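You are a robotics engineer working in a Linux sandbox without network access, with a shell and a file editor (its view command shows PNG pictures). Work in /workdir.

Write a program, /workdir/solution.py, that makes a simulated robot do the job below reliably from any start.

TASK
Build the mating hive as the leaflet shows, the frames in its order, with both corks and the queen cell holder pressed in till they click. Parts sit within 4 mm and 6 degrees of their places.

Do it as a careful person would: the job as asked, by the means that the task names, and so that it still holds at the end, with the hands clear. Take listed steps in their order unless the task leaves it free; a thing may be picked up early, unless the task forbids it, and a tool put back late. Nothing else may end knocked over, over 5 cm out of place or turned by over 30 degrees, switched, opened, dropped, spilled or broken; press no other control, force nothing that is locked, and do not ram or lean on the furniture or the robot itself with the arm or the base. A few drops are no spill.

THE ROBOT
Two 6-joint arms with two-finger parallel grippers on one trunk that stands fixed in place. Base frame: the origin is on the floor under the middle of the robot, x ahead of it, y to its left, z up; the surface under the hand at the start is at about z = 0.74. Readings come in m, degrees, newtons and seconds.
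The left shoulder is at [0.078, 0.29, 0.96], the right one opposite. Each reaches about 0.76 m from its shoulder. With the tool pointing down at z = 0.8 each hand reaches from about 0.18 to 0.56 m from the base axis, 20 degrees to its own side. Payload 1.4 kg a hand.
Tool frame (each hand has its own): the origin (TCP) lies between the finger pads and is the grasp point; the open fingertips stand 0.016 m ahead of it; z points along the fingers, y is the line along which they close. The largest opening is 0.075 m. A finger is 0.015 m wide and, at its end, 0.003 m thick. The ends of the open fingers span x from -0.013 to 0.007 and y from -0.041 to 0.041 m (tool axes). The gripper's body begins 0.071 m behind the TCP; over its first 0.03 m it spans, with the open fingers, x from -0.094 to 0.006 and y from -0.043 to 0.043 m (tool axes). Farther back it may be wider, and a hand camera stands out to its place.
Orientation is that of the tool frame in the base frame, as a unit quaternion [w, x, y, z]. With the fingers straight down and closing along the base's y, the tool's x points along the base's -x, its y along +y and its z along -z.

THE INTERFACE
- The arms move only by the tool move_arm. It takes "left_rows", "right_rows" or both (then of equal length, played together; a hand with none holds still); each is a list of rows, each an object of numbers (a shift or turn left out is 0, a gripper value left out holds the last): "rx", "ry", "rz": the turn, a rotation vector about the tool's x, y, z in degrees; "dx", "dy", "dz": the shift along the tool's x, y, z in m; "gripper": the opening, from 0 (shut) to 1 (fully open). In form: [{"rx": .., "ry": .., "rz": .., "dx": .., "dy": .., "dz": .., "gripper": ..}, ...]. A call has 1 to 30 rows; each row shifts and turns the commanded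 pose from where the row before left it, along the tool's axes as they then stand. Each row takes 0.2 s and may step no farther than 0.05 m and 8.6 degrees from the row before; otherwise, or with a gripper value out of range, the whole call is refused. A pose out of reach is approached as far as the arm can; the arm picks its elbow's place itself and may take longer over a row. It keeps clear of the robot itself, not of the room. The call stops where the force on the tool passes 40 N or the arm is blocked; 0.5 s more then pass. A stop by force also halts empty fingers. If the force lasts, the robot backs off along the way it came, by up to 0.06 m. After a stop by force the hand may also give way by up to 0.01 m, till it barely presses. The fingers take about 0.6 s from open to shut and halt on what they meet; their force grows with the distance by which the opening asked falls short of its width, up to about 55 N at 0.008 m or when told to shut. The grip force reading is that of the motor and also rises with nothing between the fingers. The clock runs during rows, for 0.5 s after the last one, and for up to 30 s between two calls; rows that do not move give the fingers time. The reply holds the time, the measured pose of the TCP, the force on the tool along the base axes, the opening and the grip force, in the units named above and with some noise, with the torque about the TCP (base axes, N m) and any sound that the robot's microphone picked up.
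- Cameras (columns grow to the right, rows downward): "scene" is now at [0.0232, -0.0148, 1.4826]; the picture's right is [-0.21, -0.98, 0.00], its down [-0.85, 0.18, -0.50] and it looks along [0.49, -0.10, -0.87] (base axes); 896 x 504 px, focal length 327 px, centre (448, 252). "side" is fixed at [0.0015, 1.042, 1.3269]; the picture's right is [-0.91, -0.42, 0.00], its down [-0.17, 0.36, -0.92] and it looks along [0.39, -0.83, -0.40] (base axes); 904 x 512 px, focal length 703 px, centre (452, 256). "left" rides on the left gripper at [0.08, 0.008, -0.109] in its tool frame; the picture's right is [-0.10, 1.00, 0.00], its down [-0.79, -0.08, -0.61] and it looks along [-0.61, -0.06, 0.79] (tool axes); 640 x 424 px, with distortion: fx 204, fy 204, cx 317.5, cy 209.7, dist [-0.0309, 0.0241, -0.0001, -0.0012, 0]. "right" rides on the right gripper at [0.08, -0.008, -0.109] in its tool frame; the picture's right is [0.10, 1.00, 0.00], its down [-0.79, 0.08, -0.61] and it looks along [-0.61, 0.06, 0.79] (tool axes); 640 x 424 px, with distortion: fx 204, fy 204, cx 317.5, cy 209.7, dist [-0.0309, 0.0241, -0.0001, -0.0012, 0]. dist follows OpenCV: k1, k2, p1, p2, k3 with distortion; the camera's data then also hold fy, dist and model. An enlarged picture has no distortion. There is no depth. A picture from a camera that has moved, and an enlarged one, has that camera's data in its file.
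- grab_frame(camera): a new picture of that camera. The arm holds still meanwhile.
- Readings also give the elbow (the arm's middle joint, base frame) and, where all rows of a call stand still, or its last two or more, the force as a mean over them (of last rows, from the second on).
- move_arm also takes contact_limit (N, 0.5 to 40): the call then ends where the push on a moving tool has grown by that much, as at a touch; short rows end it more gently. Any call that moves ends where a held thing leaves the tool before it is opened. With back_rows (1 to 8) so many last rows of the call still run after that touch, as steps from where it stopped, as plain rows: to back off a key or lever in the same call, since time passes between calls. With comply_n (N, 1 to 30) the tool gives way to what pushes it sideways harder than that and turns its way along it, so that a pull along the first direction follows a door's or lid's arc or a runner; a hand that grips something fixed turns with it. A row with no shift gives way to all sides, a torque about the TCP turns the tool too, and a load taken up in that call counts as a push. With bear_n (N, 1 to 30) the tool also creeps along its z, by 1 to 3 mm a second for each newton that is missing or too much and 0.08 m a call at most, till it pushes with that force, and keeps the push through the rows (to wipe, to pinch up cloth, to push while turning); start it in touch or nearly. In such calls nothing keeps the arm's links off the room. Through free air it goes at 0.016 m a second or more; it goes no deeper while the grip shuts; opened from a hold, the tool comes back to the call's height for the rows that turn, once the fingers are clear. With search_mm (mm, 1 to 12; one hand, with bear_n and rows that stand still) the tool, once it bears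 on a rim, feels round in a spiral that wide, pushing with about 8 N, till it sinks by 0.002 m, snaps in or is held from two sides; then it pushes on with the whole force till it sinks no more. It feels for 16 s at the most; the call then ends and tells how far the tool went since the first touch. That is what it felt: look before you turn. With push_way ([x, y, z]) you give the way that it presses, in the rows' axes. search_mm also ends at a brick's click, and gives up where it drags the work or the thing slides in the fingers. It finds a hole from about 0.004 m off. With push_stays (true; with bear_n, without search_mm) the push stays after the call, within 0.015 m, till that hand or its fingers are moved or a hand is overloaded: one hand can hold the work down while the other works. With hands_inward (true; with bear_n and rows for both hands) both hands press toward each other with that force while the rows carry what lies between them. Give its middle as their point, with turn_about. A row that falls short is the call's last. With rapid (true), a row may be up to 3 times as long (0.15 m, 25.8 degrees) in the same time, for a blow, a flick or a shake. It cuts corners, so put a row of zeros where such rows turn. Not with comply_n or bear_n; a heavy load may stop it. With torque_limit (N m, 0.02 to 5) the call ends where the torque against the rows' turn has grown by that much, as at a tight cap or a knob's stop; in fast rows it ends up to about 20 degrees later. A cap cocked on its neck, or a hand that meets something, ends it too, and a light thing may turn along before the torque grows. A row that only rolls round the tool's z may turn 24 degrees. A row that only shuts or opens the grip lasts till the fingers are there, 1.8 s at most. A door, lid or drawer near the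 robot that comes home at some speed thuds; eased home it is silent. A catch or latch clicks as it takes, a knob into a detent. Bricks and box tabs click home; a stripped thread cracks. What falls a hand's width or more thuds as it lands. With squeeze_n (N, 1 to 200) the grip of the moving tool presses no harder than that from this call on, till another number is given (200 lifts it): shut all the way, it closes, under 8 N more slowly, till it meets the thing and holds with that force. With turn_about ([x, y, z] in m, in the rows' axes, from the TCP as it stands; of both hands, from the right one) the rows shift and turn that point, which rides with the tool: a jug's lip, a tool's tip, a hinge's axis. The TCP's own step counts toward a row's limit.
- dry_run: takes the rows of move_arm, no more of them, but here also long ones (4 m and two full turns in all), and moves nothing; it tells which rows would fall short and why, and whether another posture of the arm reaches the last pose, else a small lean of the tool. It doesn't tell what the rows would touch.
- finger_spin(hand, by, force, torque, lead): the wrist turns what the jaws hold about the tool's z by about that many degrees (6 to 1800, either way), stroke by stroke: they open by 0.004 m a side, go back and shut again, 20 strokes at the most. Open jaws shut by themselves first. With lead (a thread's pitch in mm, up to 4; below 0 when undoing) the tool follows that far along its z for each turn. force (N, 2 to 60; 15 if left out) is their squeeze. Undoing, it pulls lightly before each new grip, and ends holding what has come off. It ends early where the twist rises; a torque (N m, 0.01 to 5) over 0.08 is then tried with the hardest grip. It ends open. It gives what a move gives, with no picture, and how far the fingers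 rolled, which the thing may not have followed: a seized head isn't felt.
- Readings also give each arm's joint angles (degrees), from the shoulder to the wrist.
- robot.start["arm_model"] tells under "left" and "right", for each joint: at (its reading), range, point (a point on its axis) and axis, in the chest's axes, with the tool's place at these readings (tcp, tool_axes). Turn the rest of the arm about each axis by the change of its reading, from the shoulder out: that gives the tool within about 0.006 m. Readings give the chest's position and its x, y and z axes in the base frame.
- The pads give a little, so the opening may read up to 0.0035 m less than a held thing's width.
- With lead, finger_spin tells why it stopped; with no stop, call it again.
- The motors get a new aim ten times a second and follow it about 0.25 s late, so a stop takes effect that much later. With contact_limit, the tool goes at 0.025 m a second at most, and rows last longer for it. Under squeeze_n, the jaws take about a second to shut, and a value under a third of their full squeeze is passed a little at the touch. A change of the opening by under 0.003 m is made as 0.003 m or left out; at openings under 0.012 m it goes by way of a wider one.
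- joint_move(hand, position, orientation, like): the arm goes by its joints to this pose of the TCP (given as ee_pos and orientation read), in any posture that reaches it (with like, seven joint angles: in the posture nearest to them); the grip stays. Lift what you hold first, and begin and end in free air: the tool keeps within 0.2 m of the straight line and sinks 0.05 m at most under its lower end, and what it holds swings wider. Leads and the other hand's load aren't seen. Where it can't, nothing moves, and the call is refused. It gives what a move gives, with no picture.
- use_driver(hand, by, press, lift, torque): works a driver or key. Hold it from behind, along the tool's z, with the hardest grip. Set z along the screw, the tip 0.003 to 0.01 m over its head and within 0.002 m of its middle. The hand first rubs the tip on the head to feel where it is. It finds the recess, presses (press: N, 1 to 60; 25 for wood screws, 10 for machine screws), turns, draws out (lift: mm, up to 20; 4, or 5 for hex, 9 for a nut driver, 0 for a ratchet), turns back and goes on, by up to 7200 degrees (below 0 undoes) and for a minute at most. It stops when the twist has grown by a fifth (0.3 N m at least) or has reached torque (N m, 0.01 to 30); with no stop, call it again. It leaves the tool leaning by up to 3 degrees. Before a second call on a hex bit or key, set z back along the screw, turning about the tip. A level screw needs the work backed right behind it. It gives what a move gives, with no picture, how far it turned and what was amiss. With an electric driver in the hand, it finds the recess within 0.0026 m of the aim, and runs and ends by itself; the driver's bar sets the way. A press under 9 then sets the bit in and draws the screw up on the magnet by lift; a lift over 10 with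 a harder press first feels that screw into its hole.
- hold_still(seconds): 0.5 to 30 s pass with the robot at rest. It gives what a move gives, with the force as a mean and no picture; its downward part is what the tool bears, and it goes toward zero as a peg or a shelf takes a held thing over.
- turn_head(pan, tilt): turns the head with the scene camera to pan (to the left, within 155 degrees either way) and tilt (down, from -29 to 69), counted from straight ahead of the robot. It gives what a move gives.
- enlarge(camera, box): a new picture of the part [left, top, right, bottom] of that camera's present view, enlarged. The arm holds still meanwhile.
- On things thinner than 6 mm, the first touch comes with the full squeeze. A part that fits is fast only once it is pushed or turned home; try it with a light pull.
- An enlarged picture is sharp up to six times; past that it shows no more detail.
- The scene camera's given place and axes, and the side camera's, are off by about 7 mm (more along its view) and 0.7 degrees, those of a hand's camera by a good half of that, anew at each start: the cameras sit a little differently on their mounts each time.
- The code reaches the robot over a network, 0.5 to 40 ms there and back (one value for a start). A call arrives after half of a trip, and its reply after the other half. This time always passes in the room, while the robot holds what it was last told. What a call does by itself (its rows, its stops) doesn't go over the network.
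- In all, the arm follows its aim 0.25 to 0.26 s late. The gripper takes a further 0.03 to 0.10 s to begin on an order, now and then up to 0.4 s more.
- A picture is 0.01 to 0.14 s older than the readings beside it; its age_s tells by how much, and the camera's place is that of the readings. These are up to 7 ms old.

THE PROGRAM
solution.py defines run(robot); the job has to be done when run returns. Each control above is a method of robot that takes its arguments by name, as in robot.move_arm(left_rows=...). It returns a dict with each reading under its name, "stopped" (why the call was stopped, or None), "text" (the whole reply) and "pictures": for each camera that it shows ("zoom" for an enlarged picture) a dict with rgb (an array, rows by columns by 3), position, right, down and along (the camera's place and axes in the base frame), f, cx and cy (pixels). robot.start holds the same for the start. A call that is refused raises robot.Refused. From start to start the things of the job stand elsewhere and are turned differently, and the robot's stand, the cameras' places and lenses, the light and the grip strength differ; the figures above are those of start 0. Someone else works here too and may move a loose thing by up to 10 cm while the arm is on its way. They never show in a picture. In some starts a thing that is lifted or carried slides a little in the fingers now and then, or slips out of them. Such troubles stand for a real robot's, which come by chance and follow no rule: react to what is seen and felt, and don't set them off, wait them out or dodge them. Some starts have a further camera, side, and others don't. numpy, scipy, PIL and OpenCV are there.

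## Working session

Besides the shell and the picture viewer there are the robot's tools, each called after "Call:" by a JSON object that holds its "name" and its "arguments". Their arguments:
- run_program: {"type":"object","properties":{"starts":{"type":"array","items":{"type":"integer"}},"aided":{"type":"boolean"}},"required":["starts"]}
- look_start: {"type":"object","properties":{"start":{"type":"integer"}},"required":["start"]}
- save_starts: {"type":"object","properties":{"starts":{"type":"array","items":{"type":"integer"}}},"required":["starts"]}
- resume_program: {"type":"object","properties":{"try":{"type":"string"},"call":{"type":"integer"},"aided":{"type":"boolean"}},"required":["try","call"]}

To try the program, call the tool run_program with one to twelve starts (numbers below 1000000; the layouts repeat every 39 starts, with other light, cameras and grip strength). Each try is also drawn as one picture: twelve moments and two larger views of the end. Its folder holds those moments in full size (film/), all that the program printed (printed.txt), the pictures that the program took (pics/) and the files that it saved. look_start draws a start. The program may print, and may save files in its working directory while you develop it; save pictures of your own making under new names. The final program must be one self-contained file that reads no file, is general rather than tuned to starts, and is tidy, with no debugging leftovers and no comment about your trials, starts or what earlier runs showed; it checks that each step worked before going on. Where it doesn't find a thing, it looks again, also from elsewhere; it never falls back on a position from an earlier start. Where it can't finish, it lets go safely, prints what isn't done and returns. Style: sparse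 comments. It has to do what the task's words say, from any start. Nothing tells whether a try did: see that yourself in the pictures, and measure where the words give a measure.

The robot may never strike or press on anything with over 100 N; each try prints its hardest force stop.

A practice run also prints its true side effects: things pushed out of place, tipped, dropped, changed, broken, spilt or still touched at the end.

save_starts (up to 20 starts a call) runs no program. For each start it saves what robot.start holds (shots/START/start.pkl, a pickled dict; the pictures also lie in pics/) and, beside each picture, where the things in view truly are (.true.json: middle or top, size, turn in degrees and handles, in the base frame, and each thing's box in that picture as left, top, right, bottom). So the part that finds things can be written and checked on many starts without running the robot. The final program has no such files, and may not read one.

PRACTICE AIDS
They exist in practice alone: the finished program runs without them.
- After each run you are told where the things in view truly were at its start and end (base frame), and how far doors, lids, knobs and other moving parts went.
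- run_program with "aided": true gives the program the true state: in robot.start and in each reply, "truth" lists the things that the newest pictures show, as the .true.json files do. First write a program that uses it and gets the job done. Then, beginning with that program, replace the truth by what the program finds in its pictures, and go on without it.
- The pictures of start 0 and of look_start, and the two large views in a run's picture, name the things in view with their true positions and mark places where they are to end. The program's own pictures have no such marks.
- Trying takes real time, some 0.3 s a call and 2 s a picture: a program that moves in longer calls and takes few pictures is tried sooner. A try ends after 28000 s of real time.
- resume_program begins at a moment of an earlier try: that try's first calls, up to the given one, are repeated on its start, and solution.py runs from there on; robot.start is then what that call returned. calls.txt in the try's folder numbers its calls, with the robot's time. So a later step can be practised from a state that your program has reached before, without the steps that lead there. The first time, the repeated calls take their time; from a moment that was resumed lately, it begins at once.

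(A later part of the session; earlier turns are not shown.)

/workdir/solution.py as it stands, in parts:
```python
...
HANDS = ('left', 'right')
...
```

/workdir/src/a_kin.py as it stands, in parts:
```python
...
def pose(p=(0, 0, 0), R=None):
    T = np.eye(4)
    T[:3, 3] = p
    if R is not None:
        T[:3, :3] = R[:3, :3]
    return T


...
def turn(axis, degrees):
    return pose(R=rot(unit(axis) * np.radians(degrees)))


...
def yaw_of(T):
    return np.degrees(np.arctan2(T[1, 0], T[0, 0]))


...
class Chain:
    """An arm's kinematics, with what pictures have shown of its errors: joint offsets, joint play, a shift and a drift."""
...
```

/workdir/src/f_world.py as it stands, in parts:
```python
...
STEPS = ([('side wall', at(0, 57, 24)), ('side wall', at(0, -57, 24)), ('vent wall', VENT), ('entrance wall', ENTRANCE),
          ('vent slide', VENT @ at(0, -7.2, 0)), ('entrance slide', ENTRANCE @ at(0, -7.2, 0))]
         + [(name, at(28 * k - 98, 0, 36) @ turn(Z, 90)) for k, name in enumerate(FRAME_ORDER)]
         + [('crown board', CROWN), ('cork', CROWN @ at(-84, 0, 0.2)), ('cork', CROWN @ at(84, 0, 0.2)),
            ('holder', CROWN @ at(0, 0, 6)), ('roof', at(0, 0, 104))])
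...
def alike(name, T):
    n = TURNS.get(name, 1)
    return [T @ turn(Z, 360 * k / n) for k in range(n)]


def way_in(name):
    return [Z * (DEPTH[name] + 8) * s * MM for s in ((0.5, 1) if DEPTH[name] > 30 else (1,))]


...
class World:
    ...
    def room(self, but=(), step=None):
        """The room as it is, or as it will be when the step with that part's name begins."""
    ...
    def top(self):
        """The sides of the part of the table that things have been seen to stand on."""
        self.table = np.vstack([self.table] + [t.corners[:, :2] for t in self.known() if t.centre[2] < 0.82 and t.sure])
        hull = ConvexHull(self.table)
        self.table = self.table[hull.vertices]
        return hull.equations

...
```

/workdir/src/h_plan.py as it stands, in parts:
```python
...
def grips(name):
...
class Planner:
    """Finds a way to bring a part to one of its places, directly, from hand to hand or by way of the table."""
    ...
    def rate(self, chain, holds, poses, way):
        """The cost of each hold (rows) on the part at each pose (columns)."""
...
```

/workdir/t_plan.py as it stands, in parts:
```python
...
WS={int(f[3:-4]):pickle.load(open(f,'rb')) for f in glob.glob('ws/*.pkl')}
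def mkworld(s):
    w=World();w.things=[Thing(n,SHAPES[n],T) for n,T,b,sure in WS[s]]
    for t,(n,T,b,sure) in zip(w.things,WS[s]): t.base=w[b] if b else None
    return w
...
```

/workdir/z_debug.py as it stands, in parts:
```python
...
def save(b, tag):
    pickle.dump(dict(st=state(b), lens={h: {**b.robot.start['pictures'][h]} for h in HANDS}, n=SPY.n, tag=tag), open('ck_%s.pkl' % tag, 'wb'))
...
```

```bash
cd /workdir; cat src/j_job.py src/k_build.py; cat z_debug.py build.py
```

```text
# ---------------------------------------------------------------- moving and looking

class Hands:
    """The two arms in the world of things."""

    def __init__(self, robot):
        self.robot, self.world = robot, World()
        self.arms = [Arm(robot, hand) for hand in HANDS]
        self.arms[0].other, self.arms[1].other = self.arms[::-1]

    def room(self, but=()):
        return self.world.room([arm.load for arm in self.arms] + list(but))

    def go(self, arm, q, shake=0.0):
        other = arm.other
        nodes = route(arm, self.room(), arm.q, q, arm.width, arm.carried(), balls(other, other.q, other.width, other.carried()))
        arm.follow([arm.aim] + nodes[1:], shake)

    def reach(self, arm, T, shake=0.0):
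        q, spare = arm.solve(T)
        if spare[0] < -4:
            raise Snag('out of reach of the %s arm' % arm.hand)
        self.go(arm, q[0], shake)

    def park(self, arm):
        if arm.load is None and np.abs(arm.q - PARKED).max() > 5:
            self.go(arm, PARKED)

    def overview(self):
        for arm in self.arms:
            self.park(arm)
        self.robot.turn_head(pan=-8, tilt=57)
        view = mosaic([self.robot.enlarge(camera='scene', box=[left, top, left + 304, top + 171])['pictures']['zoom']
                       for top in (84, 249) for left in (0, 296, 592)])
        view.T = view.told @ self.world.level
        return view

    def vantage(self, arm, part, T):
        """A pose well clear of everything, from which the hand sees a part that it is to grip at T."""
        back, up = np.array(list(itertools.product((45, 60, 80, 105), (0, 20, 45, 75, 110)))).T
        Ts = np.array([shifted(T @ at(0, 0, -b), Z * u * MM) for b, u in zip(back, up)])
        q, spare = arm.solve(Ts)
        room, other = self.room(), arm.other
        near = apart(*balls(arm, q, arm.width), *balls(other, other.q, other.width, other.carried()))
        cost = (np.hypot(back, up) + 100 * ~self.room([part]).shows(eyes_of(Ts), T[:3, 3]) + 80 * ~room.clear(arm, q, arm.width, 3)
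                + 200 * ~room.clear(arm, q, arm.width, 2) + 80 * (near < 0.02) + 1000 * (spare < 0))
        return Ts[cost.argmin()] if cost.min() < 500 else T @ at(0, 0, -STAND_OFF)

    @staticmethod
    def focus(arm, part, T):
        corners = np.vstack([part.corners, carry(T, part.shape.corners)])
        tips = carry(arm.T, np.array([(0, 40, 16), (0, -40, 16), (20, 0, 50)]) * MM)
        return np.vstack([corners[(corners - arm.T[:3, 3]) @ arm.T[:3, 0] > -0.04], tips])

    def look(self, arm, pts, target=None, ways=None):
        """Looks at some points and corrects the arms, the load and the things. Returns how well each thing fits."""
        view, world, other = arm.picture(pts), self.world, arm.other
        own, others = arm.body(), other.body()
        fixed = [t for t in world.known([arm.load, other.load]) if t.name != 'leaflet']
        near = [t for t in fixed if np.linalg.norm(t.centre - pts.mean(0)) < t.shape.radius + 0.5 * np.linalg.norm(np.ptp(pts, axis=0)) + 0.2]
        everything = near + own + others + [world['leaflet'], PLATFORM]

        def match(things, unknowns, most=500, wide=True):
            return fit([view], things, [t for t in everything if t and t not in things], unknowns, most, wide, 3 if wide else 1)

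        eye = Unknown([view] + own, arm.T[:3, 3], arm.ways(arm.q))
        match(near, [eye], 200)
        unknowns = [eye] + [Unknown(world.family(b), b.centre, slack(b) / 2) for b in near if b.base is None and b is not target]
        if target is not None and target is other.load:
            unknowns.append(Unknown(others, other.T[:3, 3], np.hstack([other.ways(other.q), leeway(3, 1)])))
            match([target], unknowns[-1:])
        elif target is not None:
            for u in unknowns:
                u.leave(target)
            ways = slack(target) if ways is None else ways
            kin = [t for t in world.family(target) if t not in own] if target.base is None else [target]
            match(kin, [Unknown(kin, target.centre, ways)])
            unknowns.append(Unknown(kin, target.centre, ways / 2))
        shares = match(near + [target] * (target is not None and target not in near), unknowns, wide=False)
        if arm.load is not None:
            part, tool = arm.load, own[2].T
            ways = np.hstack([leeway((3, 0.4, 3), (0.7, 4, 0.7), tool), leeway(0, (0, 0, 3 * (part.name in ROUND)), part.T)])
            held = Unknown([part], tool[:3, 3], ways)
            shares.update(match([part], [held], 700))
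            if shares[part][0] < 0.45:
                first, slid = (shares[part], part.T), Unknown([part], tool[:3, 3], ways * 3)
                shares.update(match([part], [slid], 700))
                if shares[part][0] < 0.6:
                    shares[part], part.T = first
            arm.G = inv(part.T) @ tool
        if target is not None and target is other.load:
            other.learn(other.q, others[2].T, unknowns[-1].doubt)
        arm.learn(arm.q, own[2].T, eye.doubt)
        arm.update()
        other.update()
        return shares

    def calibrate(self, arm):
        self.park(arm.other)
        x, side = self.world['hive'].T[0, 3], SIDE[arm.hand]
        down = turn(Y, 180)
        arm.grip(0.075)
        for k, T in enumerate((pose((0.5 * x + 0.09, 0.2 * side, 1.0), down),
                               pose((x - 0.12, -0.08 + 0.2 * side, 0.98), turn(Z, -45 * side) @ turn(Y, -15) @ down),
                               pose((x - 0.1, -0.08 + 0.16 * side, 0.97), turn(Z, 10 * side) @ turn(Y, -25) @ down))):
            self.reach(arm, T)
            if k == 0:
                arm.find_fingers()
            self.look(arm, carry(arm.T, [(0.08, 0.3, 0.2), (0.08, -0.3, 0.2), (0, 0, 0.016)]))


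# ---------------------------------------------------------------- taking and setting

class Handler(Hands):
    def close_on(self, arm, part, hold):
        """Brings the open fingers round a part by sight and shuts them. Returns the tool's pose in the part's frame."""
        def see(least):
            share, n = self.look(arm, self.focus(arm, part, part.T), part)[part]
            if share < least and n >= 20 or not part.sure and share < 0.55:
                part.sure = part is arm.other.load
                raise Snag('the %s is not where it was' % part.name)
            part.sure = True

        def wanted(back=0):
            return part.T @ hold.G @ at(0, 0, -back)

        arm.opening = hold.opening
        arm.grip(hold.opening)
        self.reach(arm, self.vantage(arm, part, wanted()))
        see(0.45)
        self.reach(arm, wanted(STAND_OFF), 0.5)
        see(0.3)
        room = (hold.opening - hold.width) / 2
        if abs((inv(wanted()) @ arm.T)[1, 3]) > 0.4 * room or room < 4 * MM:
            arm.glide(wanted(0.8 * STAND_OFF), shake=0.5)
            see(0.3)
        for _ in range(3):
            arm.glide(wanted())
            see(0.2)
            if gap(arm.T, wanted())[0] < 2.5 * MM:
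                break
        if gap(arm.T, wanted())[0] > 6 * MM:
            raise Snag('the fingers do not get round the %s' % part.name)
        G = inv(part.T) @ arm.T
        arm.grip(hold.width + 2 * MM, hold.width - 3 * MM, 0, 0)
        if not -5 * MM < arm.width - hold.width < 4 * MM:
            raise Snag('the fingers missed the %s' % part.name)
        y = unit(G[:3, 1] * (1, 1, 0)) if part.name in ROUND and abs(hold.G[2, 1]) < 0.5 else hold.G[:3, 1]
        return tool_pose(G[:3, 3] + y * ((hold.G[:3, 3] - G[:3, 3]) @ y), G[:3, 2] - y * (G[:3, 2] @ y), y)

    def see_load(self, arm, T=None, target=None, ways=None):
        """Looks at the load, and at the place that it is to go to, and checks that it is still held as planned."""
        part = arm.load
        share, n = self.look(arm, self.focus(arm, part, part.T if T is None else T), target, ways)[part]
        if share < 0.25 and n >= 30 and arm.width < arm.hold.width - 2 * MM:
            arm.lost = True
            raise Snag('the %s is not in the hand' % part.name)
        shift, angle = gap(arm.G, arm.hold.G)
        if shift > 7 * MM or angle > 8 and part.name not in ROUND:
            arm.hold = Holds(arm.G, arm.hold.width, arm.hold.opening, 0)
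            raise Snag('the %s has slid in the fingers' % part.name)

    def pick(self, arm, part, hold):
        self.park(arm.other)
        way = way_out(part)
        arm.G = self.close_on(arm, part, hold)
        arm.load, arm.hold, arm.source, part.base = part, hold, (part.base, part.T), None
        arm.glide(shifted(arm.T, way[-1]))
        self.see_load(arm)

    def let_go(self, arm):
        hold = arm.hold
        arm.glide(arm.T)
        arm.load, arm.opening = None, hold.opening
        arm.grip(hold.width + 2 * MM, hold.opening)
        arm.glide(arm.T @ at(0, 0, -STAND_OFF))

    def hand_over(self, arm, plan):
        part, taker = arm.load, plan.taker
        self.reach(arm, plan.S @ arm.G)
        self.see_load(arm)
        taker.G = self.close_on(taker, part, plan.take)
        taker.load, taker.hold, taker.source = part, plan.take, arm.source
        self.let_go(arm)
        self.park(arm)
        self.see_load(taker)

    def set_down(self, arm, S):
        part = arm.load
        self.reach(arm, shifted(S, 0.03 * Z) @ arm.G)
        self.see_load(arm, S)
        arm.glide(shifted(S, 0.006 * Z) @ arm.G)
        arm.glide(shifted(S, -0.004 * Z) @ arm.G, 0.002)
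        self.let_go(arm)
        part.T = S
        part.sure = self.look(arm, self.focus(arm, part, S), part)[part][0] > 0.55

    def insert(self, arm, parent, local):
        """Brings the load over its place, feels it into its guides and lowers it home."""
        part = arm.load
        name, gate = part.name, GATE.get(part.name, DEPTH[part.name])
        lean = 1.2 * ('slide' in name)

        def place(height=0.0, x=0.0, y=0.0):
            return parent.T @ local @ at(x, y, height)

        def see():
            self.see_load(arm, place(), parent)

        def above():
            return part.off(place())[:, 2].max()

        def wiggle(heights, size, lean):
            path = [place(h, size * np.sin(k * 0.41), lean + size * np.sin(k * np.pi / 3)) for k, h in enumerate(heights)]
            arm.play(list(arm.solve(np.array(path + [place(heights[-1], 0, lean)]) @ arm.G)[0]))

        hovers = [place(DEPTH[name] + h, 0, -8 * lean) @ arm.G for h in (25, 17, 10)]
        self.reach(arm, next((T for T in hovers if arm.solve(T)[1][0] > 0), hovers[-1]))
        see()
        if gate < DEPTH[name]:
            arm.glide(place(DEPTH[name] + 6) @ arm.G)
        for attempt in range(4):
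            for _ in range(3):
                arm.glide(place(gate + 4, 0, -2 * lean) @ arm.G, shake=0.5)
                see()
                if np.abs(part.off(place(gate + 4, 0, -2 * lean))[:, :2]).max() < 2:
                    break
            if name in PRESSED:
                break
            wiggle(np.maximum(gate + 3 - np.arange(22 + 6 * attempt), gate - 6), 2.0 + 0.9 * attempt, lean)
            see()
            if above() < gate - 2:
                break
        else:
            raise Snag('the %s does not go in' % name)
        if name in PRESSED:
            self.press(arm)
        for attempt in range(8 * (name not in PRESSED)):
            goal = max(above() - 25, -4)
            arm.glide(place(goal) @ arm.G, 0.005)
            if above() < 2.5:
                break
            if goal < 0 or above() > goal + 6:
                see()
                if above() < 2.5 + attempt * (goal < 0):
                    break
                wiggle([max(above() - 6, -4)] * 15, 2, 0)
        self.let_go(arm)
        self.confirm(arm, part, place)

    def press(self, arm):
        said = arm.play([], [STILL] * 10, bear_n=25, search_mm=4, push_way=(-arm.T[2, :3]).tolist())
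        arm.aim = arm.q
        return 'click' in said

    def confirm(self, arm, part, place):
        """Checks by sight that a part which was let go sits at its place."""
        doubt = 2 + np.abs(part.off(place())).max() / 3
        part.T, part.base = blend(part.T, place(), 0.6), self.world['hive']
        share, n = self.look(arm, self.focus(arm, part, place()), part, leeway((doubt / 2, doubt / 2, doubt), (1, 1, 0.5)))[part]
        if n >= 20 and (share < 0.3 or share > 0.55 and np.abs(part.off(place())).max() > 4):
            part.sure = share > 0.55
            raise Snag('the %s does not sit at its place' % part.name)
        part.T, part.home = place(), True


# ---------------------------------------------------------------- the work

class Builder(Handler):
    def planner(self, part, place):
        return Planner(self.arms, self.room([part]), part.name, alike(part.name, place), way_in(part.name), self.world.top())

    def bring(self, part, parent, local):
        for _ in range(4):
            planner = self.planner(part, parent.T @ local)
            arm = next((a for a in self.arms if a.load is part), None)
            plan = planner.plan(planner.picks(part.T, way_out(part)) if arm is None else {arm: arm.hold[None]})
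            if not np.isfinite(plan.cost):
                raise Snag('no way to handle the %s' % part.name)
            seen = parent.T
            if arm is None:
                arm = plan.chain
                self.pick(arm, part, plan.hold)
            while plan.kind == 'hand over':
                self.hand_over(arm, plan)
                arm, plan = plan.taker, plan.then
            if plan.kind == 'place':
                return self.insert(arm, parent, inv(seen) @ plan.S)
            if plan.kind == 'set down':
                self.set_down(arm, plan.S)
        raise Snag('the %s does not come within reach' % part.name)

    def begin(self):
        for arm in self.arms:
            arm.glide(shifted(arm.T, Z * max(0, 1.0 - arm.T[2, 3])))
        view = self.overview()
        self.world.survey(view)
        self.world.search(view)
        for arm in self.arms:
            self.calibrate(arm)

    def withdraw(self, arm):
        """Draws a hand, with what it holds, out from between the things."""
        part = arm.load
        if part is not None and (arm.lost or arm.width < arm.hold.width - 5 * MM):
            arm.load, part.sure, (part.base, part.T) = None, False, arm.source
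        if arm.load is None and np.abs(arm.q - PARKED).max() > 5:
            arm.grip(max(arm.width, arm.opening))
            arm.glide(arm.T @ at(0, 0, -STAND_OFF))
        elif arm.load is not None:
            room = self.room()
            lifts = [shifted(arm.T, Z * h * MM) for h in range(0, 140, 10)]
            q, spare = arm.solve(lifts)
            done = room.clear(arm, q, arm.width, 1, arm.carried()) | (np.roll(spare, -1) < -2)
            arm.glide(lifts[done.argmax() if done.any() else -1], 0.005)

    def recover(self):
        """Clears the hands away and takes stock."""
        for arm in sorted(self.arms, key=lambda a: a.load is not None):
            self.withdraw(arm)
            self.park(arm)
        holder = next((a for a in self.arms if a.load), None)
        if holder is None:
            self.world.review(self.overview())
        else:
            self.see_load(holder, None, self.world['hive'], slack(self.world['hive']) * 3)

    def step(self, name, local):
        troubled = False
        for _ in range(8):
            try:
                if troubled:
                    self.recover()
                return self.try_step(name, local)
            except Snag as snag:
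                troubled, reason = True, snag
        raise reason

    def try_step(self, name, local):
        world, hive = self.world, self.world['hive']
        parts = [a.load for a in self.arms if a.load] or [t for t in world.known() if t.name == name and not t.home]
        if not parts:
            raise Snag('the %s is not to be seen' % name)
        part = min(parts, key=lambda t: np.linalg.norm(t.centre - carry(hive.T @ local, 0 * Z)) + (t.base is not hive and not t.sure))
        parent = world[PARENT.get(name, 'hive')]
        if parent is not hive:
            local = inv(dict(STEPS)[parent.name]) @ local
            if parent.name == 'crown board' and parent.T[:3, 0] @ hive.T[:3, 0] < 0:
                local = turn(Z, 180) @ local
        self.bring(part, parent, local)

    def build(self):
        self.begin()
        for name, local in STEPS:
            self.step(name, local)


def run(robot):
    Builder(robot).build()


# ======== dev only
import pickle, time, os, sys, traceback
from PIL import Image
np.set_printoptions(precision=1, suppress=True, linewidth=200)
LOG = open('log.txt', 'w'); T00 = time.time()
class Spy:
    def __init__(s, robot): s.r = robot; s.n = 0; s.start = robot.start; s.Refused = robot.Refused; s.last = robot.start
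    def __getattr__(s, k):
        def f(**kw):
            s.n += 1; r = getattr(s.r, k)(**kw)
            if 'clock' in r and k not in ('enlarge', 'grab_frame'): s.last = r
            if r.get('truth'): s.truth = r['truth']
            if r.get('stopped'): log('STOPPED', r['stopped'])
            t = r.get('text', '')
            for ln in t.split('\n'):
                if any(w in ln.lower() for w in ('sound', 'click', 'thud', 'heard', 'short', 'crack')): log('TEXT', ln[:200])
            return r
        return f
def log(*a): print('%4d' % SPY.n, *a, file=LOG, flush=True)
def draw(v, things, hiders=(), most=1500):
    im = v.rgb.copy()
    e = Edges(v, things, hiders, 4, most)
    if len(e.uv):
        f, s = e.match(np.zeros(len(e.uv)), 2)
        for (u, w), ok in zip(np.round(e.uv).astype(int), (np.abs(f) < 1.6) & (s > 0.15)):
            im[w:w + 2, u:u + 2] = (0, 255, 255) if ok else (255, 0, 255)
    return im
def d6(A, B):
    D = inv(A) @ B
    return np.r_[D[:3, 3] * 1e3, np.degrees(rotvec(D))]
def w6(A, B): return np.r_[(B - A)[:3, 3] * 1e3, np.degrees(rotvec(B @ inv(A)))]
def wrap(cls, name, before=None, after=None):
    f = getattr(cls, name)
    def g(*a, **k):
        c = before(*a, **k) if before else None
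        r = f(*a, **k)
        if after: after(c, r, *a, **k)
        return r
    setattr(cls, name, g)
def _pic(c, r, arm, *a, **k): arm.lastview = r
wrap(Arm, 'picture', after=_pic)
def _b(b, arm, pts, target=None, *a, **k): return arm.T, arm.G, target and target.T, time.process_time(), state(b), (arm.hand, pts, target and b.world.things.index(target), a, k)
def _a(c, r, b, arm, pts, target=None, *a, **k):
    sh = r; held = r.get(arm.load)
    s = 'look %s f%d arm%s m%.2f' % (arm.hand[0], arm.lastview.f, w6(c[0], arm.T), merit_of(sh) if sh else -1)
    if target is not None: s += ' | %s %.2f/%d %s' % (target.name, *sh.get(target, (0, 0)), w6(c[2], target.T))
    if arm.load is not None: s += ' | held %.2f/%d %s' % (*held, d6(c[1], arm.G))
    log(s, '%.1fs' % (time.process_time() - c[3]))
    Image.fromarray(draw(arm.lastview, [t for t in b.world.known() if t.name != 'leaflet'], gripper(arm.T, arm.width) + gripper(arm.other.T, arm.other.width))).save('o%04d.jpg' % SPY.n, quality=80)
    pickle.dump(dict(st=c[4], args=c[5], after=state(b), pic={**arm.lastview.pic, 'rgb': cv2.imencode('.png', arm.lastview.rgb)[1]}), open('l%04d.pkl' % SPY.n, 'wb'))
wrap(Builder, 'look', _b, _a)
wrap(View, '__init__', after=lambda c, r, v, pic: setattr(v, 'pic', {k: pic[k] for k in ('f', 'cx', 'cy', 'position', 'along', 'down')}))
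def _g(c, r, arm, T, *a, **k): log('  glide', arm.hand[0], 'err', w6(T, arm.T), 'F', arm.force)
wrap(Arm, 'glide', after=_g)
wrap(Arm, 'grip', after=lambda c, r, arm, *w: log('  grip', arm.hand[0], np.array(w) * 1e3, '->%.1f' % (arm.width * 1e3)))
wrap(Builder, 'go', lambda *a: time.process_time(), lambda c, r, b, arm, q: log('  go', arm.hand[0], q.round(0), 'qerr', arm.q - q, '%.1fs' % (time.process_time() - c)))
def _ab(c, r, part, place):
    log('  above %.1f' % r, d6(place, part.T))
_f = Builder.above
def _above(part, place):
    global _lastab
    r = _f(part, place)
    if r != globals().get('_lastab'): _ab(None, r, part, place)
    _lastab = r; return r
Builder.above = staticmethod(_above)
def _p(c, p, pl, starts):
    if np.isfinite(p.cost):
        G = p.hold.G; log('PLAN', pl.name, p.chain.hand, p.kind, '%.1f' % p.cost, carry(G, [0, 0, .008]) * 1e3, 'xyz'[np.abs(G[:3, 1]).argmax()], 'z', G[:3, 2], 'S', p.S[:3, 3] * 1e3, '%.1fs' % (time.process_time() - c))
    else: log('PLAN', pl.name, 'NONE', [len(h) for h in starts.values()])
wrap(Planner, 'plan', lambda *a: time.process_time(), _p)
wrap(Builder, 'insert', after=lambda c, r, *a: log('INSERTED', r))
wrap(Arm, 'find_fingers', lambda arm: arm.eye, lambda c, r, arm: log('fingers', r, d6(c, arm.eye)))
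def _rv(c, r, w, view):
    log('REVIEW missing', w.missing(), [(t.name, t.centre * 1e3) for t in w.known() if t not in c or gap(c[t], t.T)[0] > 0.002])
    Image.fromarray(draw(view, w.known(), most=400)).save('r%04d.jpg' % SPY.n, quality=85)
wrap(World, 'review', lambda w, v: {t: t.T for t in w.known()}, _rv)
wrap(Builder, 'recover', lambda b: log('RECOVER', traceback.format_exc().strip().split('\n')[-1], [f.name for f in traceback.extract_tb(sys.exc_info()[2]) if f.name != 'g']))
def state(b):
    w = b.world; idx = {id(t): i for i, t in enumerate(w.things)}
    return pickle.dumps(dict(things=[{**{k: v for k, v in t.__dict__.items() if k not in ('shape', 'base')}, 'base': idx.get(id(t.base))} for t in w.things],
              world={k: v for k, v in w.__dict__.items() if k != 'things'}, builder={k: v for k, v in b.__dict__.items() if k not in ('robot', 'world', 'arms')},
              arms=[{**{k: v for k, v in a.__dict__.items() if k not in ('robot', 'other', 'load', 'lastview', 'hold', 'source')}, 'load': idx.get(id(a.load)), 'hold': a.hold.__dict__ if a.load else None} for a in b.arms]))
def save(b, tag):
    pickle.dump(dict(st=state(b), lens={h: {**b.robot.start['pictures'][h]} for h in HANDS}, n=SPY.n, tag=tag), open('ck_%s.pkl' % tag, 'wb'))
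def restore(b, st):
    st = pickle.loads(st); w = b.world; w.things = []
    for d in st['things']:
        t = Thing(d['name'], SHAPES[d['name']]); t.__dict__.update(d); w.things.append(t)
    for t in w.things: t.base = None if t.base is None else w.things[t.base]
    w.__dict__.update(st['world']); b.__dict__.update(st['builder'])
    for a, d in zip(b.arms, st['arms']):
        a.__dict__.update(d)
        if a.load is not None: a.load = w.things[a.load]; a.hold = Holds(**a.hold)
def load(robot, st):
    robot.start = {**robot.start, 'pictures': st['lens']}
    b = Builder(robot); restore(b, st['st'])
    for a in b.arms: a.note(robot.start)
    return b
def run(robot):
    global SPY
    SPY = robot = Spy(robot)
    try:
        if CKPT:
            st = pickle.loads(CKPT); SPY.n = st['n']; b = load(robot, st); first = int(st['tag'])
        else:
            b = Builder(robot); b.begin(); first = 0
        for k, (name, local) in enumerate(STEPS):
            if k < first or k > LAST or k in SKIP: continue
            save(b, '%02d' % k); log('STEP', k, name, 'real %.0fs clock %.0f' % (time.time() - T00, SPY.last['clock']))
            try: b.step(name, local)
            except Snag:
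                if any(a.load for a in b.arms) or 'wall' in name: raise
                log('SKIPPED', name)
        save(b, '%02d' % (LAST + 1)); log('END real %.0fs' % (time.time() - T00))
    except Exception as e:
        log(traceback.format_exc()[-700:]); save(b, 'fail'); print('FAILED', repr(e)[:200])
"""build.py [final] | [last=N] [skip=a,b] [ck=path] [extra=file]"""
import sys,glob,zlib,base64
a=dict(x.split('=') if '=' in x else (x,1) for x in sys.argv[1:])
s=''.join(open(f).read() for f in sorted(glob.glob('src/[a-x]_*.py')))
if 'final' not in a:
    s+=open('z_debug.py').read()
    s+='\nLAST=%s\nSKIP=[%s]\n'%(a.get('last',99),a.get('skip',''))
    if 'ck' in a:
        import pickle
        st=pickle.load(open(a['ck'],'rb'))
        for h in st['lens']: st['lens'][h]['rgb']=st['lens'][h]['rgb']*0
        print('resume at call',st['n'])
        s+='import zlib,base64\nCKPT=zlib.decompress(base64.b85decode(%r))\n'%base64.b85encode(zlib.compress(pickle.dumps(st)))
    else: s+='CKPT=None\n'
    if 'extra' in a: s+=open(a['extra']).read()
compile(s,'solution.py','exec')
open('solution.py','w').write(s)
```

```bash
cd /workdir; cat t_dry.py t_plan.py t_small.py t_world.py ed.py dev2.py lg.sh
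```

```text
"""t_dry.py starts [first last] : kinematic run of the executor on saved worlds"""
exec(open('t_plan.py').read().split("if __name__")[0])
import traceback
class R:
    start=pickle.load(open('shots/3/start.pkl','rb'))
ST={'calls':0,'pics':0}
def play(self,qs,extra=(STILL,),**o):
    ST['calls']+=(len(qs)+len(extra)+29)//30
    if len(qs): self.aim=self.q=qs[-1]
    for e in extra:
        if 'gripper' in e: self.width=max(e['gripper']*0.075,getattr(self,'expect',0) if e['gripper']==0 or self.load is not None else 0)
    self.update(); return 'click'
Arm.play=play
def look(self,arm,pts,target=None,*a,**k):
    ST['pics']+=1
    return {t:(1,100) for t in self.world.things}
Hands.look=look
_co=Builder.close_on
def close_on(self,arm,part,hold,*a,**k):
    arm.expect=hold.width; return _co(self,arm,part,hold,*a,**k)
Builder.close_on=close_on
_pl=Planner.plan;OUT=[]
def plan(self,*a,**k):
    global name
    name=self.name; p=_pl(self,*a,**k); OUT.append(desc(p)); return p
Planner.plan=plan
_ro=route;RT=[]
def route(*a):
    t=time.time();r=_ro(*a);RT.append((time.time()-t,len(r)));return r
def mk(s):
    b=Builder(R); b.world=mkworld(s)
    for a in b.arms: a.q=a.aim=PARKED; a.update()
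    return b
if __name__=='__main__':
  for s in map(int,sys.argv[1].split(',')):
    b=mk(s);hive=b.world['hive'];print('== start',s,hive.T[:2,3])
    for k,(nm,P) in enumerate(STEPS):
        t0=time.time();OUT.clear();ST.update(calls=0,pics=0);err=''
        if not [t for t in b.world.things if t.name==nm and not t.home]: continue
        try:
            if len(sys.argv)>2 and not int(sys.argv[2])<=k<=int(sys.argv[3]): raise KeyError
            b.try_step(nm,P)
        except (Snag,KeyError) as e:
            err='FAIL %s @%s'%(e,[f.name for f in traceback.extract_tb(e.__traceback__)][2:]) if isinstance(e,Snag) else None
            part=next((a.load for a in b.arms if a.load),None) or [t for t in b.world.things if t.name==nm and not t.home][0]
            for a in b.arms: a.load=None; a.q=a.aim=PARKED; a.update()
            part.T=hive.T@P;part.base=hive;part.home=True
        if k==18: print('   routes',len(RT),'max %.1f mean %.2f nodes %d'%(max(RT)[0],np.mean(RT,0)[0],np.max(RT,0)[1]));RT.clear()
        if err or err=='' and 'v' in os.environ: print('%-14s'%nm,' > '.join(OUT),ST['calls'],ST['pics'],'%.1fs'%(time.time()-t0),err,flush=True)
exec(open('dev2.py').read())
WS={int(f[3:-4]):pickle.load(open(f,'rb')) for f in glob.glob('ws/*.pkl')}
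def mkworld(s):
    w=World();w.things=[Thing(n,SHAPES[n],T) for n,T,b,sure in WS[s]]
    for t,(n,T,b,sure) in zip(w.things,WS[s]): t.base=w[b] if b else None
    return w
def gs(h):
    G=h.G;p=carry(G,[0,0,0.008])*1e3
    return '(%d,%d,%d)%s'%(*np.round(p),'xyz'[np.abs(G[:3,1]).argmax()])
def desc(p):
    if not np.isfinite(p.cost): return 'NONE'
    T=p.S@p.hold.G
    return '%s%s %s %.1f'%(p.chain.hand[0].upper(),gs(p.hold),p.kind,p.cost)+(' t%d r%d'%(np.degrees(np.arccos(-T[2,2])),p.chain.solve(pose(way_in(name)[-1])@T)[1][0]) if p.kind=='place' else '')
if __name__=='__main__':
  for s in map(int,sys.argv[1].split(',')):
    w=mkworld(s);chains=[Chain(h) for h in HANDS];hive=w['hive'];print('== start',s,hive.T[:2,3])
    for name,P in STEPS:
        t0=time.time();cands=[t for t in w.things if t.name==name and t.base is not hive]
        if not cands: continue
        part=cands[0]
        if len(sys.argv)<3 or any(k in name for k in sys.argv[2].split(',')):
          pl=Planner(chains,w.room([part]),name,alike(name,hive.T@P),way_in(name),w.top())
          st=pl.picks(part.T,way_out(part));out=[]
          for _ in range(4):
            p=pl.plan(st);out.append(desc(p))
            if p.kind=='hand over': st={p.taker:Holds([p.take.G],[p.take.width],[p.take.opening],[0])}
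            elif p.kind=='set down': st=pl.picks(p.S,[0.03*Z])
            else: break
            if not np.isfinite(p.cost): break
          if out==['NONE']: out.append('picks %s ends %s'%([len(h) for h in st.values()],[np.isfinite(pl.rate(c,grips(name),pl.places,pl.way_in).min(1)).sum() for c in chains]))
          print('%-14s'%name,' > '.join(out),'%.1fs'%(time.time()-t0),flush=True)
        part.T=hive.T@P;part.base=hive
exec(open('t_plan.py').read().split("if __name__")[0])
for s in map(int,sys.argv[1].split(',')):
    w=mkworld(s);chains=[Chain(h) for h in HANDS];hive=w['hive']
    parts=[t for t in w.things if t.name in SMALL]
    def info(part,room):
        pl=Planner(chains,room,part.name,[np.eye(4)],[],w.top());st=pl.picks(part.T,way_out(part))
        return '%3d %4.1f'%(sum(len(h) for h in st.values()),min([h.cost[0] for h in st.values() if len(h)],default=99))
    first={p:(info(p,Room([])),info(p,Room([PLATFORM])),info(p,w.room([p]))) for p in parts}
    for name,P in STEPS:
        c=[t for t in w.things if t.name==name and not t.home]
        if not c: continue
        p=c[0]
        if p in parts:
            now=info(p,w.room([p]))
            if float(now.split()[1])>4.5: print('%2d %-14s'%(s,name),(p.centre*1e3).round(),'rel',((p.centre-hive.T[:3,3])[:2]*1e3).round(),'up',p.T[2,:3].round(1),'| free',first[p][0],'| plat',first[p][1],'| first',first[p][2],'| then',now,'' if p.sure else 'UNSURE',flush=True)
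        p.T=hive.T@P;p.base=hive;p.home=True
exec(open('t_col.py').read().split('\nif __name__')[0])
os.makedirs('ws',exist_ok=True)
for s in map(int,sys.argv[1:]):
    v=mos(s);t0=time.time();w=World();w.survey(v);w.search(v)
    tr=truth(s);err=[min((t.centre-o.centre for o in w.known() if o.name==t.name),key=np.linalg.norm,default=np.ones(3)) for t in tr]
    h=w['hive'].T;lf=(inv(h)@w['leaflet'].T)
    print(s,'hive',(h[:2,3]*1e3).round(),round(yaw_of(h)),'err',(np.mean(err,0)*1e3).round(1),(np.std(err,0)*1e3).round(1),'missing',w.missing(),'unsure',[t.name for t in w.known() if not t.sure],'%.0fs'%(time.time()-t0),flush=True)
    pickle.dump([(t.name,t.T,t.base and t.base.name,t.sure) for t in w.things],open('ws/%d.pkl'%s,'wb'))
    Image.fromarray(draw(v,w.known(),most=500)).save('ws/%d.jpg'%s,quality=90)
def sub(f,a,b):
    f=f if '.' in f else next(x for x in __import__('glob').glob('src/%s_*.py'%f))
    s=open(f).read(); assert s.count(a)==1,(f,s.count(a),a); open(f,'w').write(s.replace(a,b))
def between(f,a,b,new):
    f=f if '.' in f else next(x for x in __import__('glob').glob('src/%s_*.py'%f))
    s=open(f).read(); i=s.index(a); j=s.index(b,i+1) if b else len(s); open(f,'w').write(s[:i]+new+s[j:])
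import glob
for f in sorted(glob.glob('src/[a-x]_*.py')): exec(compile(open(f).read(),f,'exec'))
exec(open('dev.py').read())
#!/bin/bash
# lg.sh run [from to] : summary, or details between call numbers
if [ -z "$2" ]; then grep -E 'STEP|RECOVER|REVIEW|INSERTED|STOPPED|TEXT|SKIPPED|END|NOTE' runs/$1/log.txt | sed -E 's/np.float64//g; s/([0-9]\.[0-9]{4})[0-9]+/\1/g; s/array//g' | cut -c1-${W:-170}
else awk -v a=$2 -v b=$3 '$1>=a && $1<=b' runs/$1/log.txt | sed -E 's/ +/ /g; s/\[ /[/g; s/ \]/]/g; s/-0\. /0 /g; s/-0\.\]/0]/g; s/\. / /g; s/ [0-9.]+s$//' | cut -c1-${W:-170}; fi
```

View /workdir/start0/pics/000_scene.png

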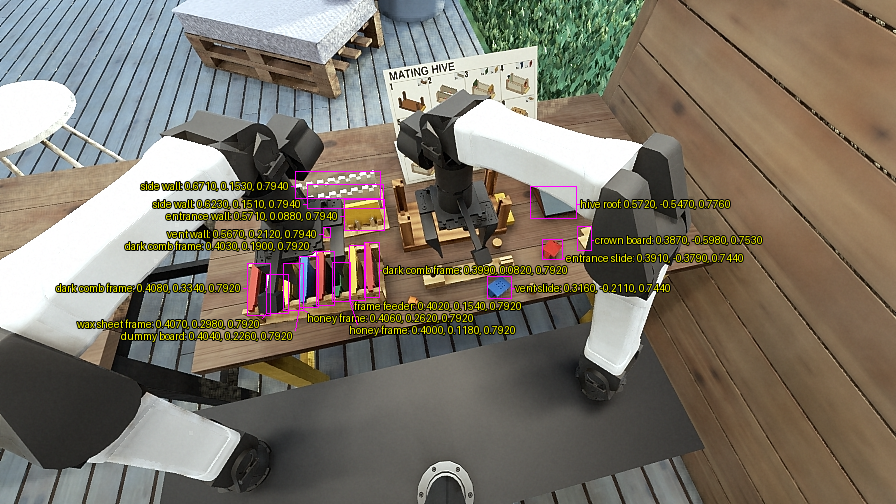

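View /workdir/start0/pics/000_side.png

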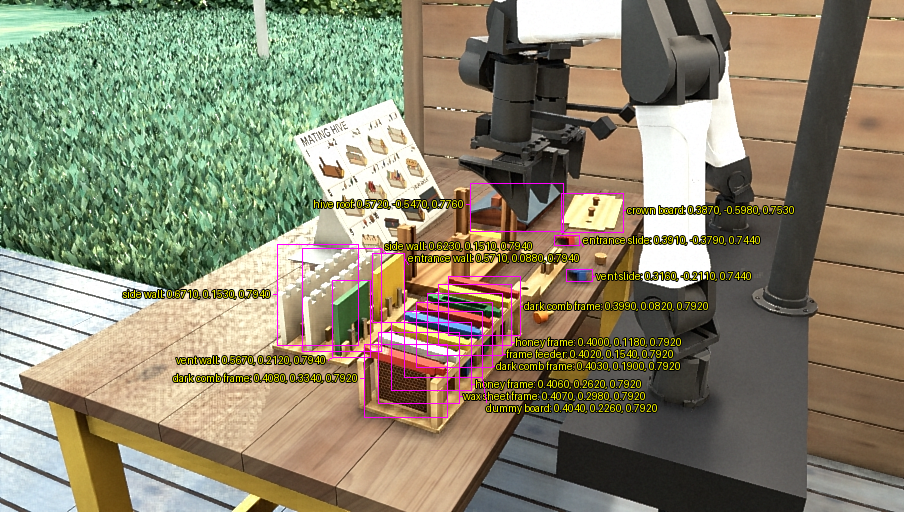

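```bash
cd /workdir; cat mont.py; python3 - <<'E'
from PIL import Image
ims=[Image.open('ws/%d.jpg'%s) for s in (5,6,9,17)]
print(ims[0].size)
W=1000
ims=[i.resize((W,int(i.size[1]*W/i.size[0]))) for i in ims]
h=ims[0].size[1]
m=Image.new('RGB',(2*W,2*h))
for k,i in enumerate(ims): m.paste(i,(k%2*W,k//2*h))
m.save('v/m.jpg',quality=88)
E
(OMP_NUM_THREADS=1 python3 t_small.py 0,1,2,3,4,5,6,7,8,9 > /tmp/a.txt &  OMP_NUM_THREADS=1 python3 t_small.py 10,11,12,13,14,15,16,17,18,19 > /tmp/b.txt; wait); cat /tmp/a.txt /tmp/b.txt | sed -E 's/ +/ /g'
```

```text
import sys
from PIL import Image
def mont(paths,cols=2,out='v/m.png',scale=1.0):
    ims=[Image.open(p).convert('RGB') if isinstance(p,str) else (Image.fromarray(p) if not hasattr(p,'size') or isinstance(p.size,int) else p) for p in paths]
    if scale!=1: ims=[im.resize((int(im.width*scale),int(im.height*scale)),Image.LANCZOS) for im in ims]
    W=max(i.width for i in ims);H=max(i.height for i in ims)
    rows=(len(ims)+cols-1)//cols
    m=Image.new('RGB',(W*cols,H*rows))
    for i,im in enumerate(ims): m.paste(im,((i%cols)*W,(i//cols)*H))
    m.save(out)
if __name__=='__main__':
    mont(sys.argv[4:],int(sys.argv[2]),sys.argv[1],float(sys.argv[3]))
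(2640, 990)
 1 holder [184. 234. 750.] rel [-254. 414.] up [1. 0. 0.2] | free 36 0.7 | plat 0 99.0 | first 0 99.0 | then 0 99.0 
 2 cork [ 600. -261. 750.] rel [ 108. -119.] up [-0. -0. 1.] | free 43 0.5 | plat 43 0.5 | first 1 5.2 | then 0 99.0 
 2 cork [621. -8. 750.] rel [129. 134.] up [0. 0. 1.] | free 27 0.8 | plat 27 0.8 | first 0 99.0 | then 0 99.0 
 3 vent slide [ 210. -258. 744.] rel [-236. -112.] up [-0. 0.9 0.3] | free 117 0.8 | plat 0 99.0 | first 0 99.0 | then 0 99.0 
 3 entrance slide [336. -99. 746.] rel [-110. 48.] up [0. 0.9 0.4] | free 111 0.8 | plat 75 0.8 | first 59 1.2 | then 0 99.0 
 5 cork [ 606. -369. 751.] rel [113. -85.] up [-0. -0. 1.] | free 41 0.5 | plat 41 0.5 | first 4 1.9 | then 0 99.0 
 6 holder [ 697. -222. 750.] rel [124. -30.] up [ 1. -0. 0.1] | free 2 2.2 | plat 2 2.2 | first 0 99.0 | then 0 99.0 
 7 vent slide [ 642. -143. 751.] rel [152. 3.] up [0. 0.9 0.4] | free 29 1.0 | plat 29 1.0 | first 14 1.0 | then 2 4.7 
 8 entrance slide [ 212. -116. 745.] rel [-228. 20.] up [-0. 0.9 0.4] | free 144 0.8 | plat 0 99.0 | first 0 99.0 | then 0 99.0 
10 holder [432. -92. 750.] rel [-103. 102.] up [ 1. -0. 0.1] | free 41 0.7 | plat 41 0.7 | first 0 99.0 | then 0 99.0 
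12 vent slide [ 200. -226. 746.] rel [-240. -89.] up [0. 0.9 0.4] | free 137 0.8 | plat 0 99.0 | first 0 99.0 | then 0 99.0 
12 holder [589. -44. 750.] rel [149. 93.] up [ 1. -0. 0.1] | free 5 1.0 | plat 5 1.0 | first 3 1.7 | then 0 99.0 
13 holder [ 335. -128. 750.] rel [-106. 108.] up [1. 0. 0.1] | free 39 0.7 | plat 39 0.7 | first 1 6.0 | then 1 6.0 
15 vent slide [556. -7. 746.] rel [119. 73.] up [0. 0.9 0.4] | free 29 1.1 | plat 29 1.1 | first 18 1.1 | then 0 99.0 
15 entrance slide [ 234. -133. 750.] rel [-203. -53.] up [-0. 0.9 0.5] | free 125 0.8 | plat 79 0.8 | first 0 99.0 | then 0 99.0 
15 holder [213. -14. 750.] rel [-225. 65.] up [ 1. -0. 0.2] | free 51 0.7 | plat 27 0.7 | first 0 99.0 | then 0 99.0 
17 entrance slide [ 656. -311. 745.] rel [ 114. -130.] up [-0. 0.9 0.4] | free 0 99.0 | plat 0 99.0 | first 0 99.0 | then 0 99.0 
17 cork [ 650. -206. 750.] rel [108. -25.] up [0. 0. 1.] | free 21 0.6 | plat 21 0.6 | first 7 0.6 | then 0 99.0 
19 entrance slide [ 201. -199. 746.] rel [-230. 52.] up [0. 0.9 0.4] | free 73 0.8 | plat 1 3.9 | first 0 99.0 | then 0 99.0 
```

View /workdir/v/m.jpg

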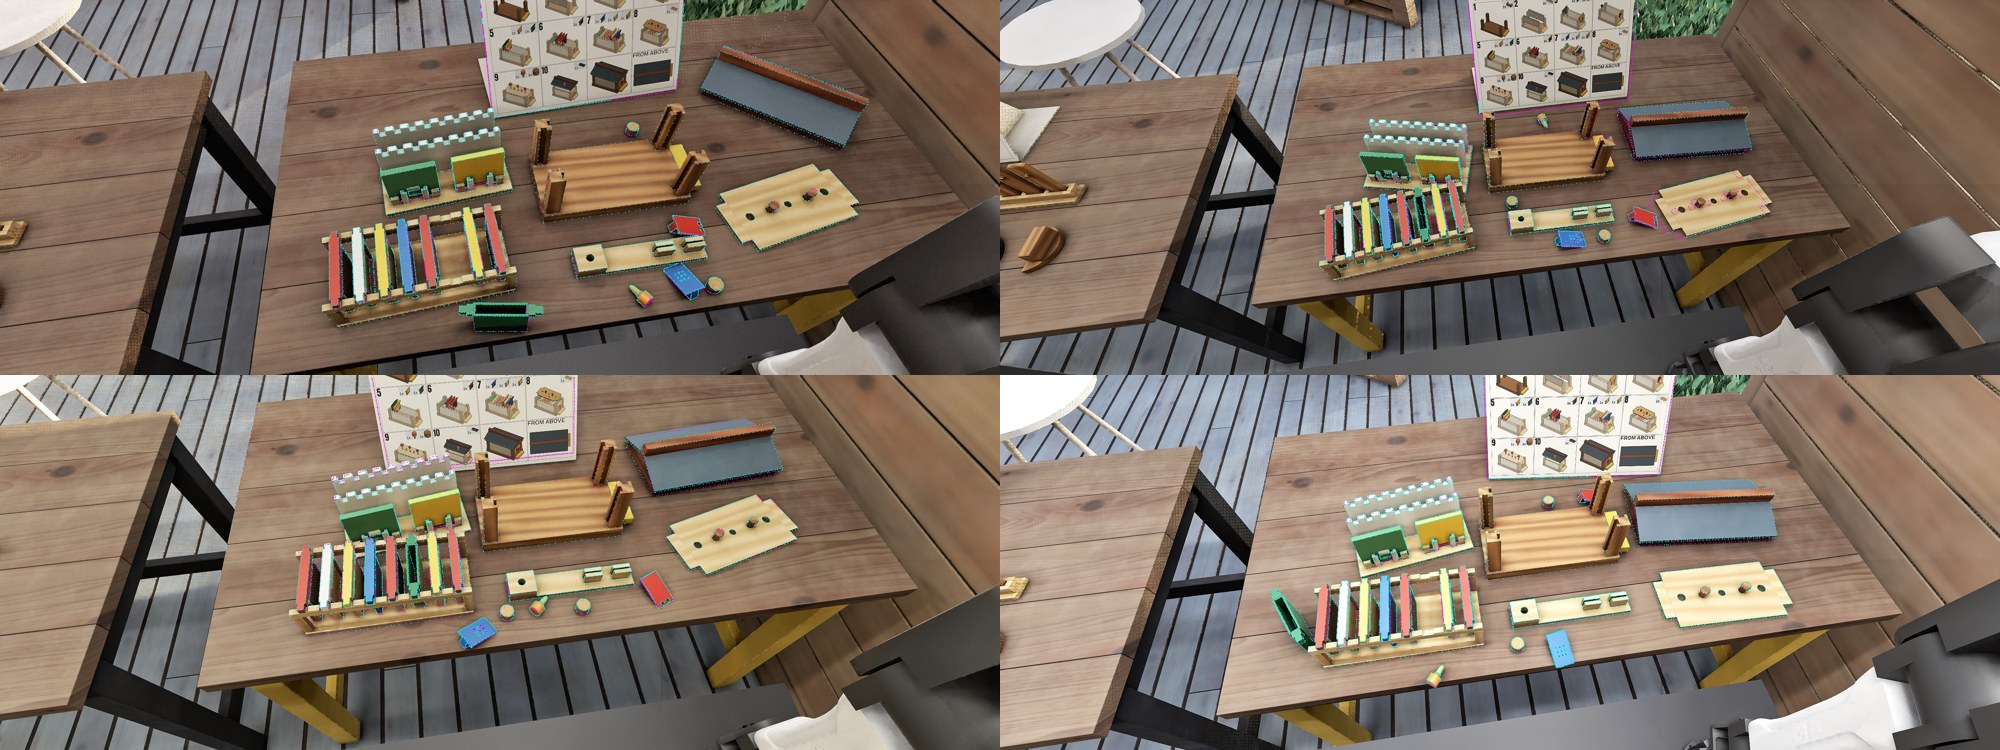

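```bash
cd /workdir; cat > t_tmp.py <<'E'
exec(open('t_plan.py').read().split("if __name__")[0])
print(sorted((round(mkworld(s)['hive'].T[0,3]*1e3),round(mkworld(s)['hive'].T[1,3]*1e3),round(yaw_of(mkworld(s)['hive'].T)),s) for s in WS))
w=mkworld(9);chains=[Chain(h) for h in HANDS];hive=w['hive'];T0=hive.T
for x,yaw in ((.604,-90),(.58,-90),(.56,-90),(.54,-90),(.58,-100),(.58,-110),(.58,-80),(.56,-100)):
    hive.T=pose((x,-.2,.74),turn(Z,yaw));out=[]
    for k in (0,1,2,3,4,5,6,9,13,14,15,16,17,18):
        name,P=STEPS[k]
        pl=Planner(chains,w.room([],step=name),name,alike(name,hive.T@P)[:4],way_in(name),w.top())
        g=grips(name);c=[(g.cost+pl.rate(c,g,pl.places,pl.way_in).min(1)).min() for c in chains]
        out.append('%s %.1f%s'%(name[:6],min(c),'LR'[np.argmin(c)]))
    print(x,yaw,' | '.join(out))
E
python3 t_tmp.py
```

```text
[(431, -251, -91, 19), (435, -144, -90, 16), (437, -80, -89, 15), (439, -180, -90, 1), (440, -137, -90, 12), (440, -136, -89, 8), (441, -251, -91, 4), (441, -236, -89, 13), (443, -142, -90, 18), (446, -146, -90, 3), (446, -88, -90, 11), (477, -205, -90, 14), (490, -145, -90, 7), (492, -142, -90, 2), (493, -284, -89, 5), (535, -194, -91, 10), (539, -133, -90, 0), (542, -181, -89, 17), (573, -192, -90, 6), (604, -188, -90, 9)]
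0.604 -90 side w 3.8R | side w 3.6R | vent w 1.0R | entran 0.2R | vent s infL | entran 3.2R | feeder 2.0R | dark f 1.6R | dummy 1.2R | crown  0.2R | cork 1.9R | cork 1.9R | holder 1.9R | roof infL
0.58 -90 side w 3.8R | side w 2.7R | vent w 1.0R | entran 0.2R | vent s 4.4L | entran 2.7R | feeder 1.6R | dark f 1.5R | dummy 1.2R | crown  0.2R | cork 1.9R | cork 1.9R | holder 1.9R | roof infL
0.56 -90 side w 3.8R | side w 1.7R | vent w 1.0R | entran 0.2R | vent s 1.3L | entran 4.7R | feeder 1.2R | dark f 1.5R | dummy 1.2R | crown  0.1R | cork 1.9R | cork 1.7R | holder 1.9R | roof 7.2L
0.54 -90 side w 3.8R | side w 0.9R | vent w 0.2R | entran 0.2R | vent s 4.3L | entran 1.7R | feeder 1.2R | dark f 1.5R | dummy 1.1R | crown  0.1R | cork 1.9R | cork 1.7R | holder 1.7R | roof 4.4L
0.58 -100 side w 3.8R | side w 0.8R | vent w 1.2R | entran 0.2R | vent s infL | entran 0.9R | feeder 2.2R | dark f 1.5R | dummy 1.2R | crown  0.2R | cork 1.9R | cork 1.7R | holder 1.9R | roof 3.0R
0.58 -110 side w 3.8R | side w 0.2R | vent w 4.2R | entran 0.2R | vent s infL | entran 0.4R | feeder 2.2R | dark f 1.5R | dummy 1.2R | crown  0.2R | cork 1.9R | cork 1.7R | holder 1.9R | roof 1.2R
0.58 -80 side w 3.8R | side w 3.6R | vent w 0.2R | entran 0.2R | vent s infL | entran 2.6R | feeder 1.6R | dark f 1.5R | dummy 1.2R | crown  0.2R | cork 1.9R | cork 1.9R | holder 1.9R | roof 4.8L
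0.56 -100 side w 3.8R | side w 0.2R | vent w 1.0R | entran 0.2R | vent s infL | entran 0.4R | feeder 2.0R | dark f 1.5R | dummy 1.1R | crown  0.1R | cork 1.9R | cork 1.7R | holder 1.9R | roof 1.1R
```

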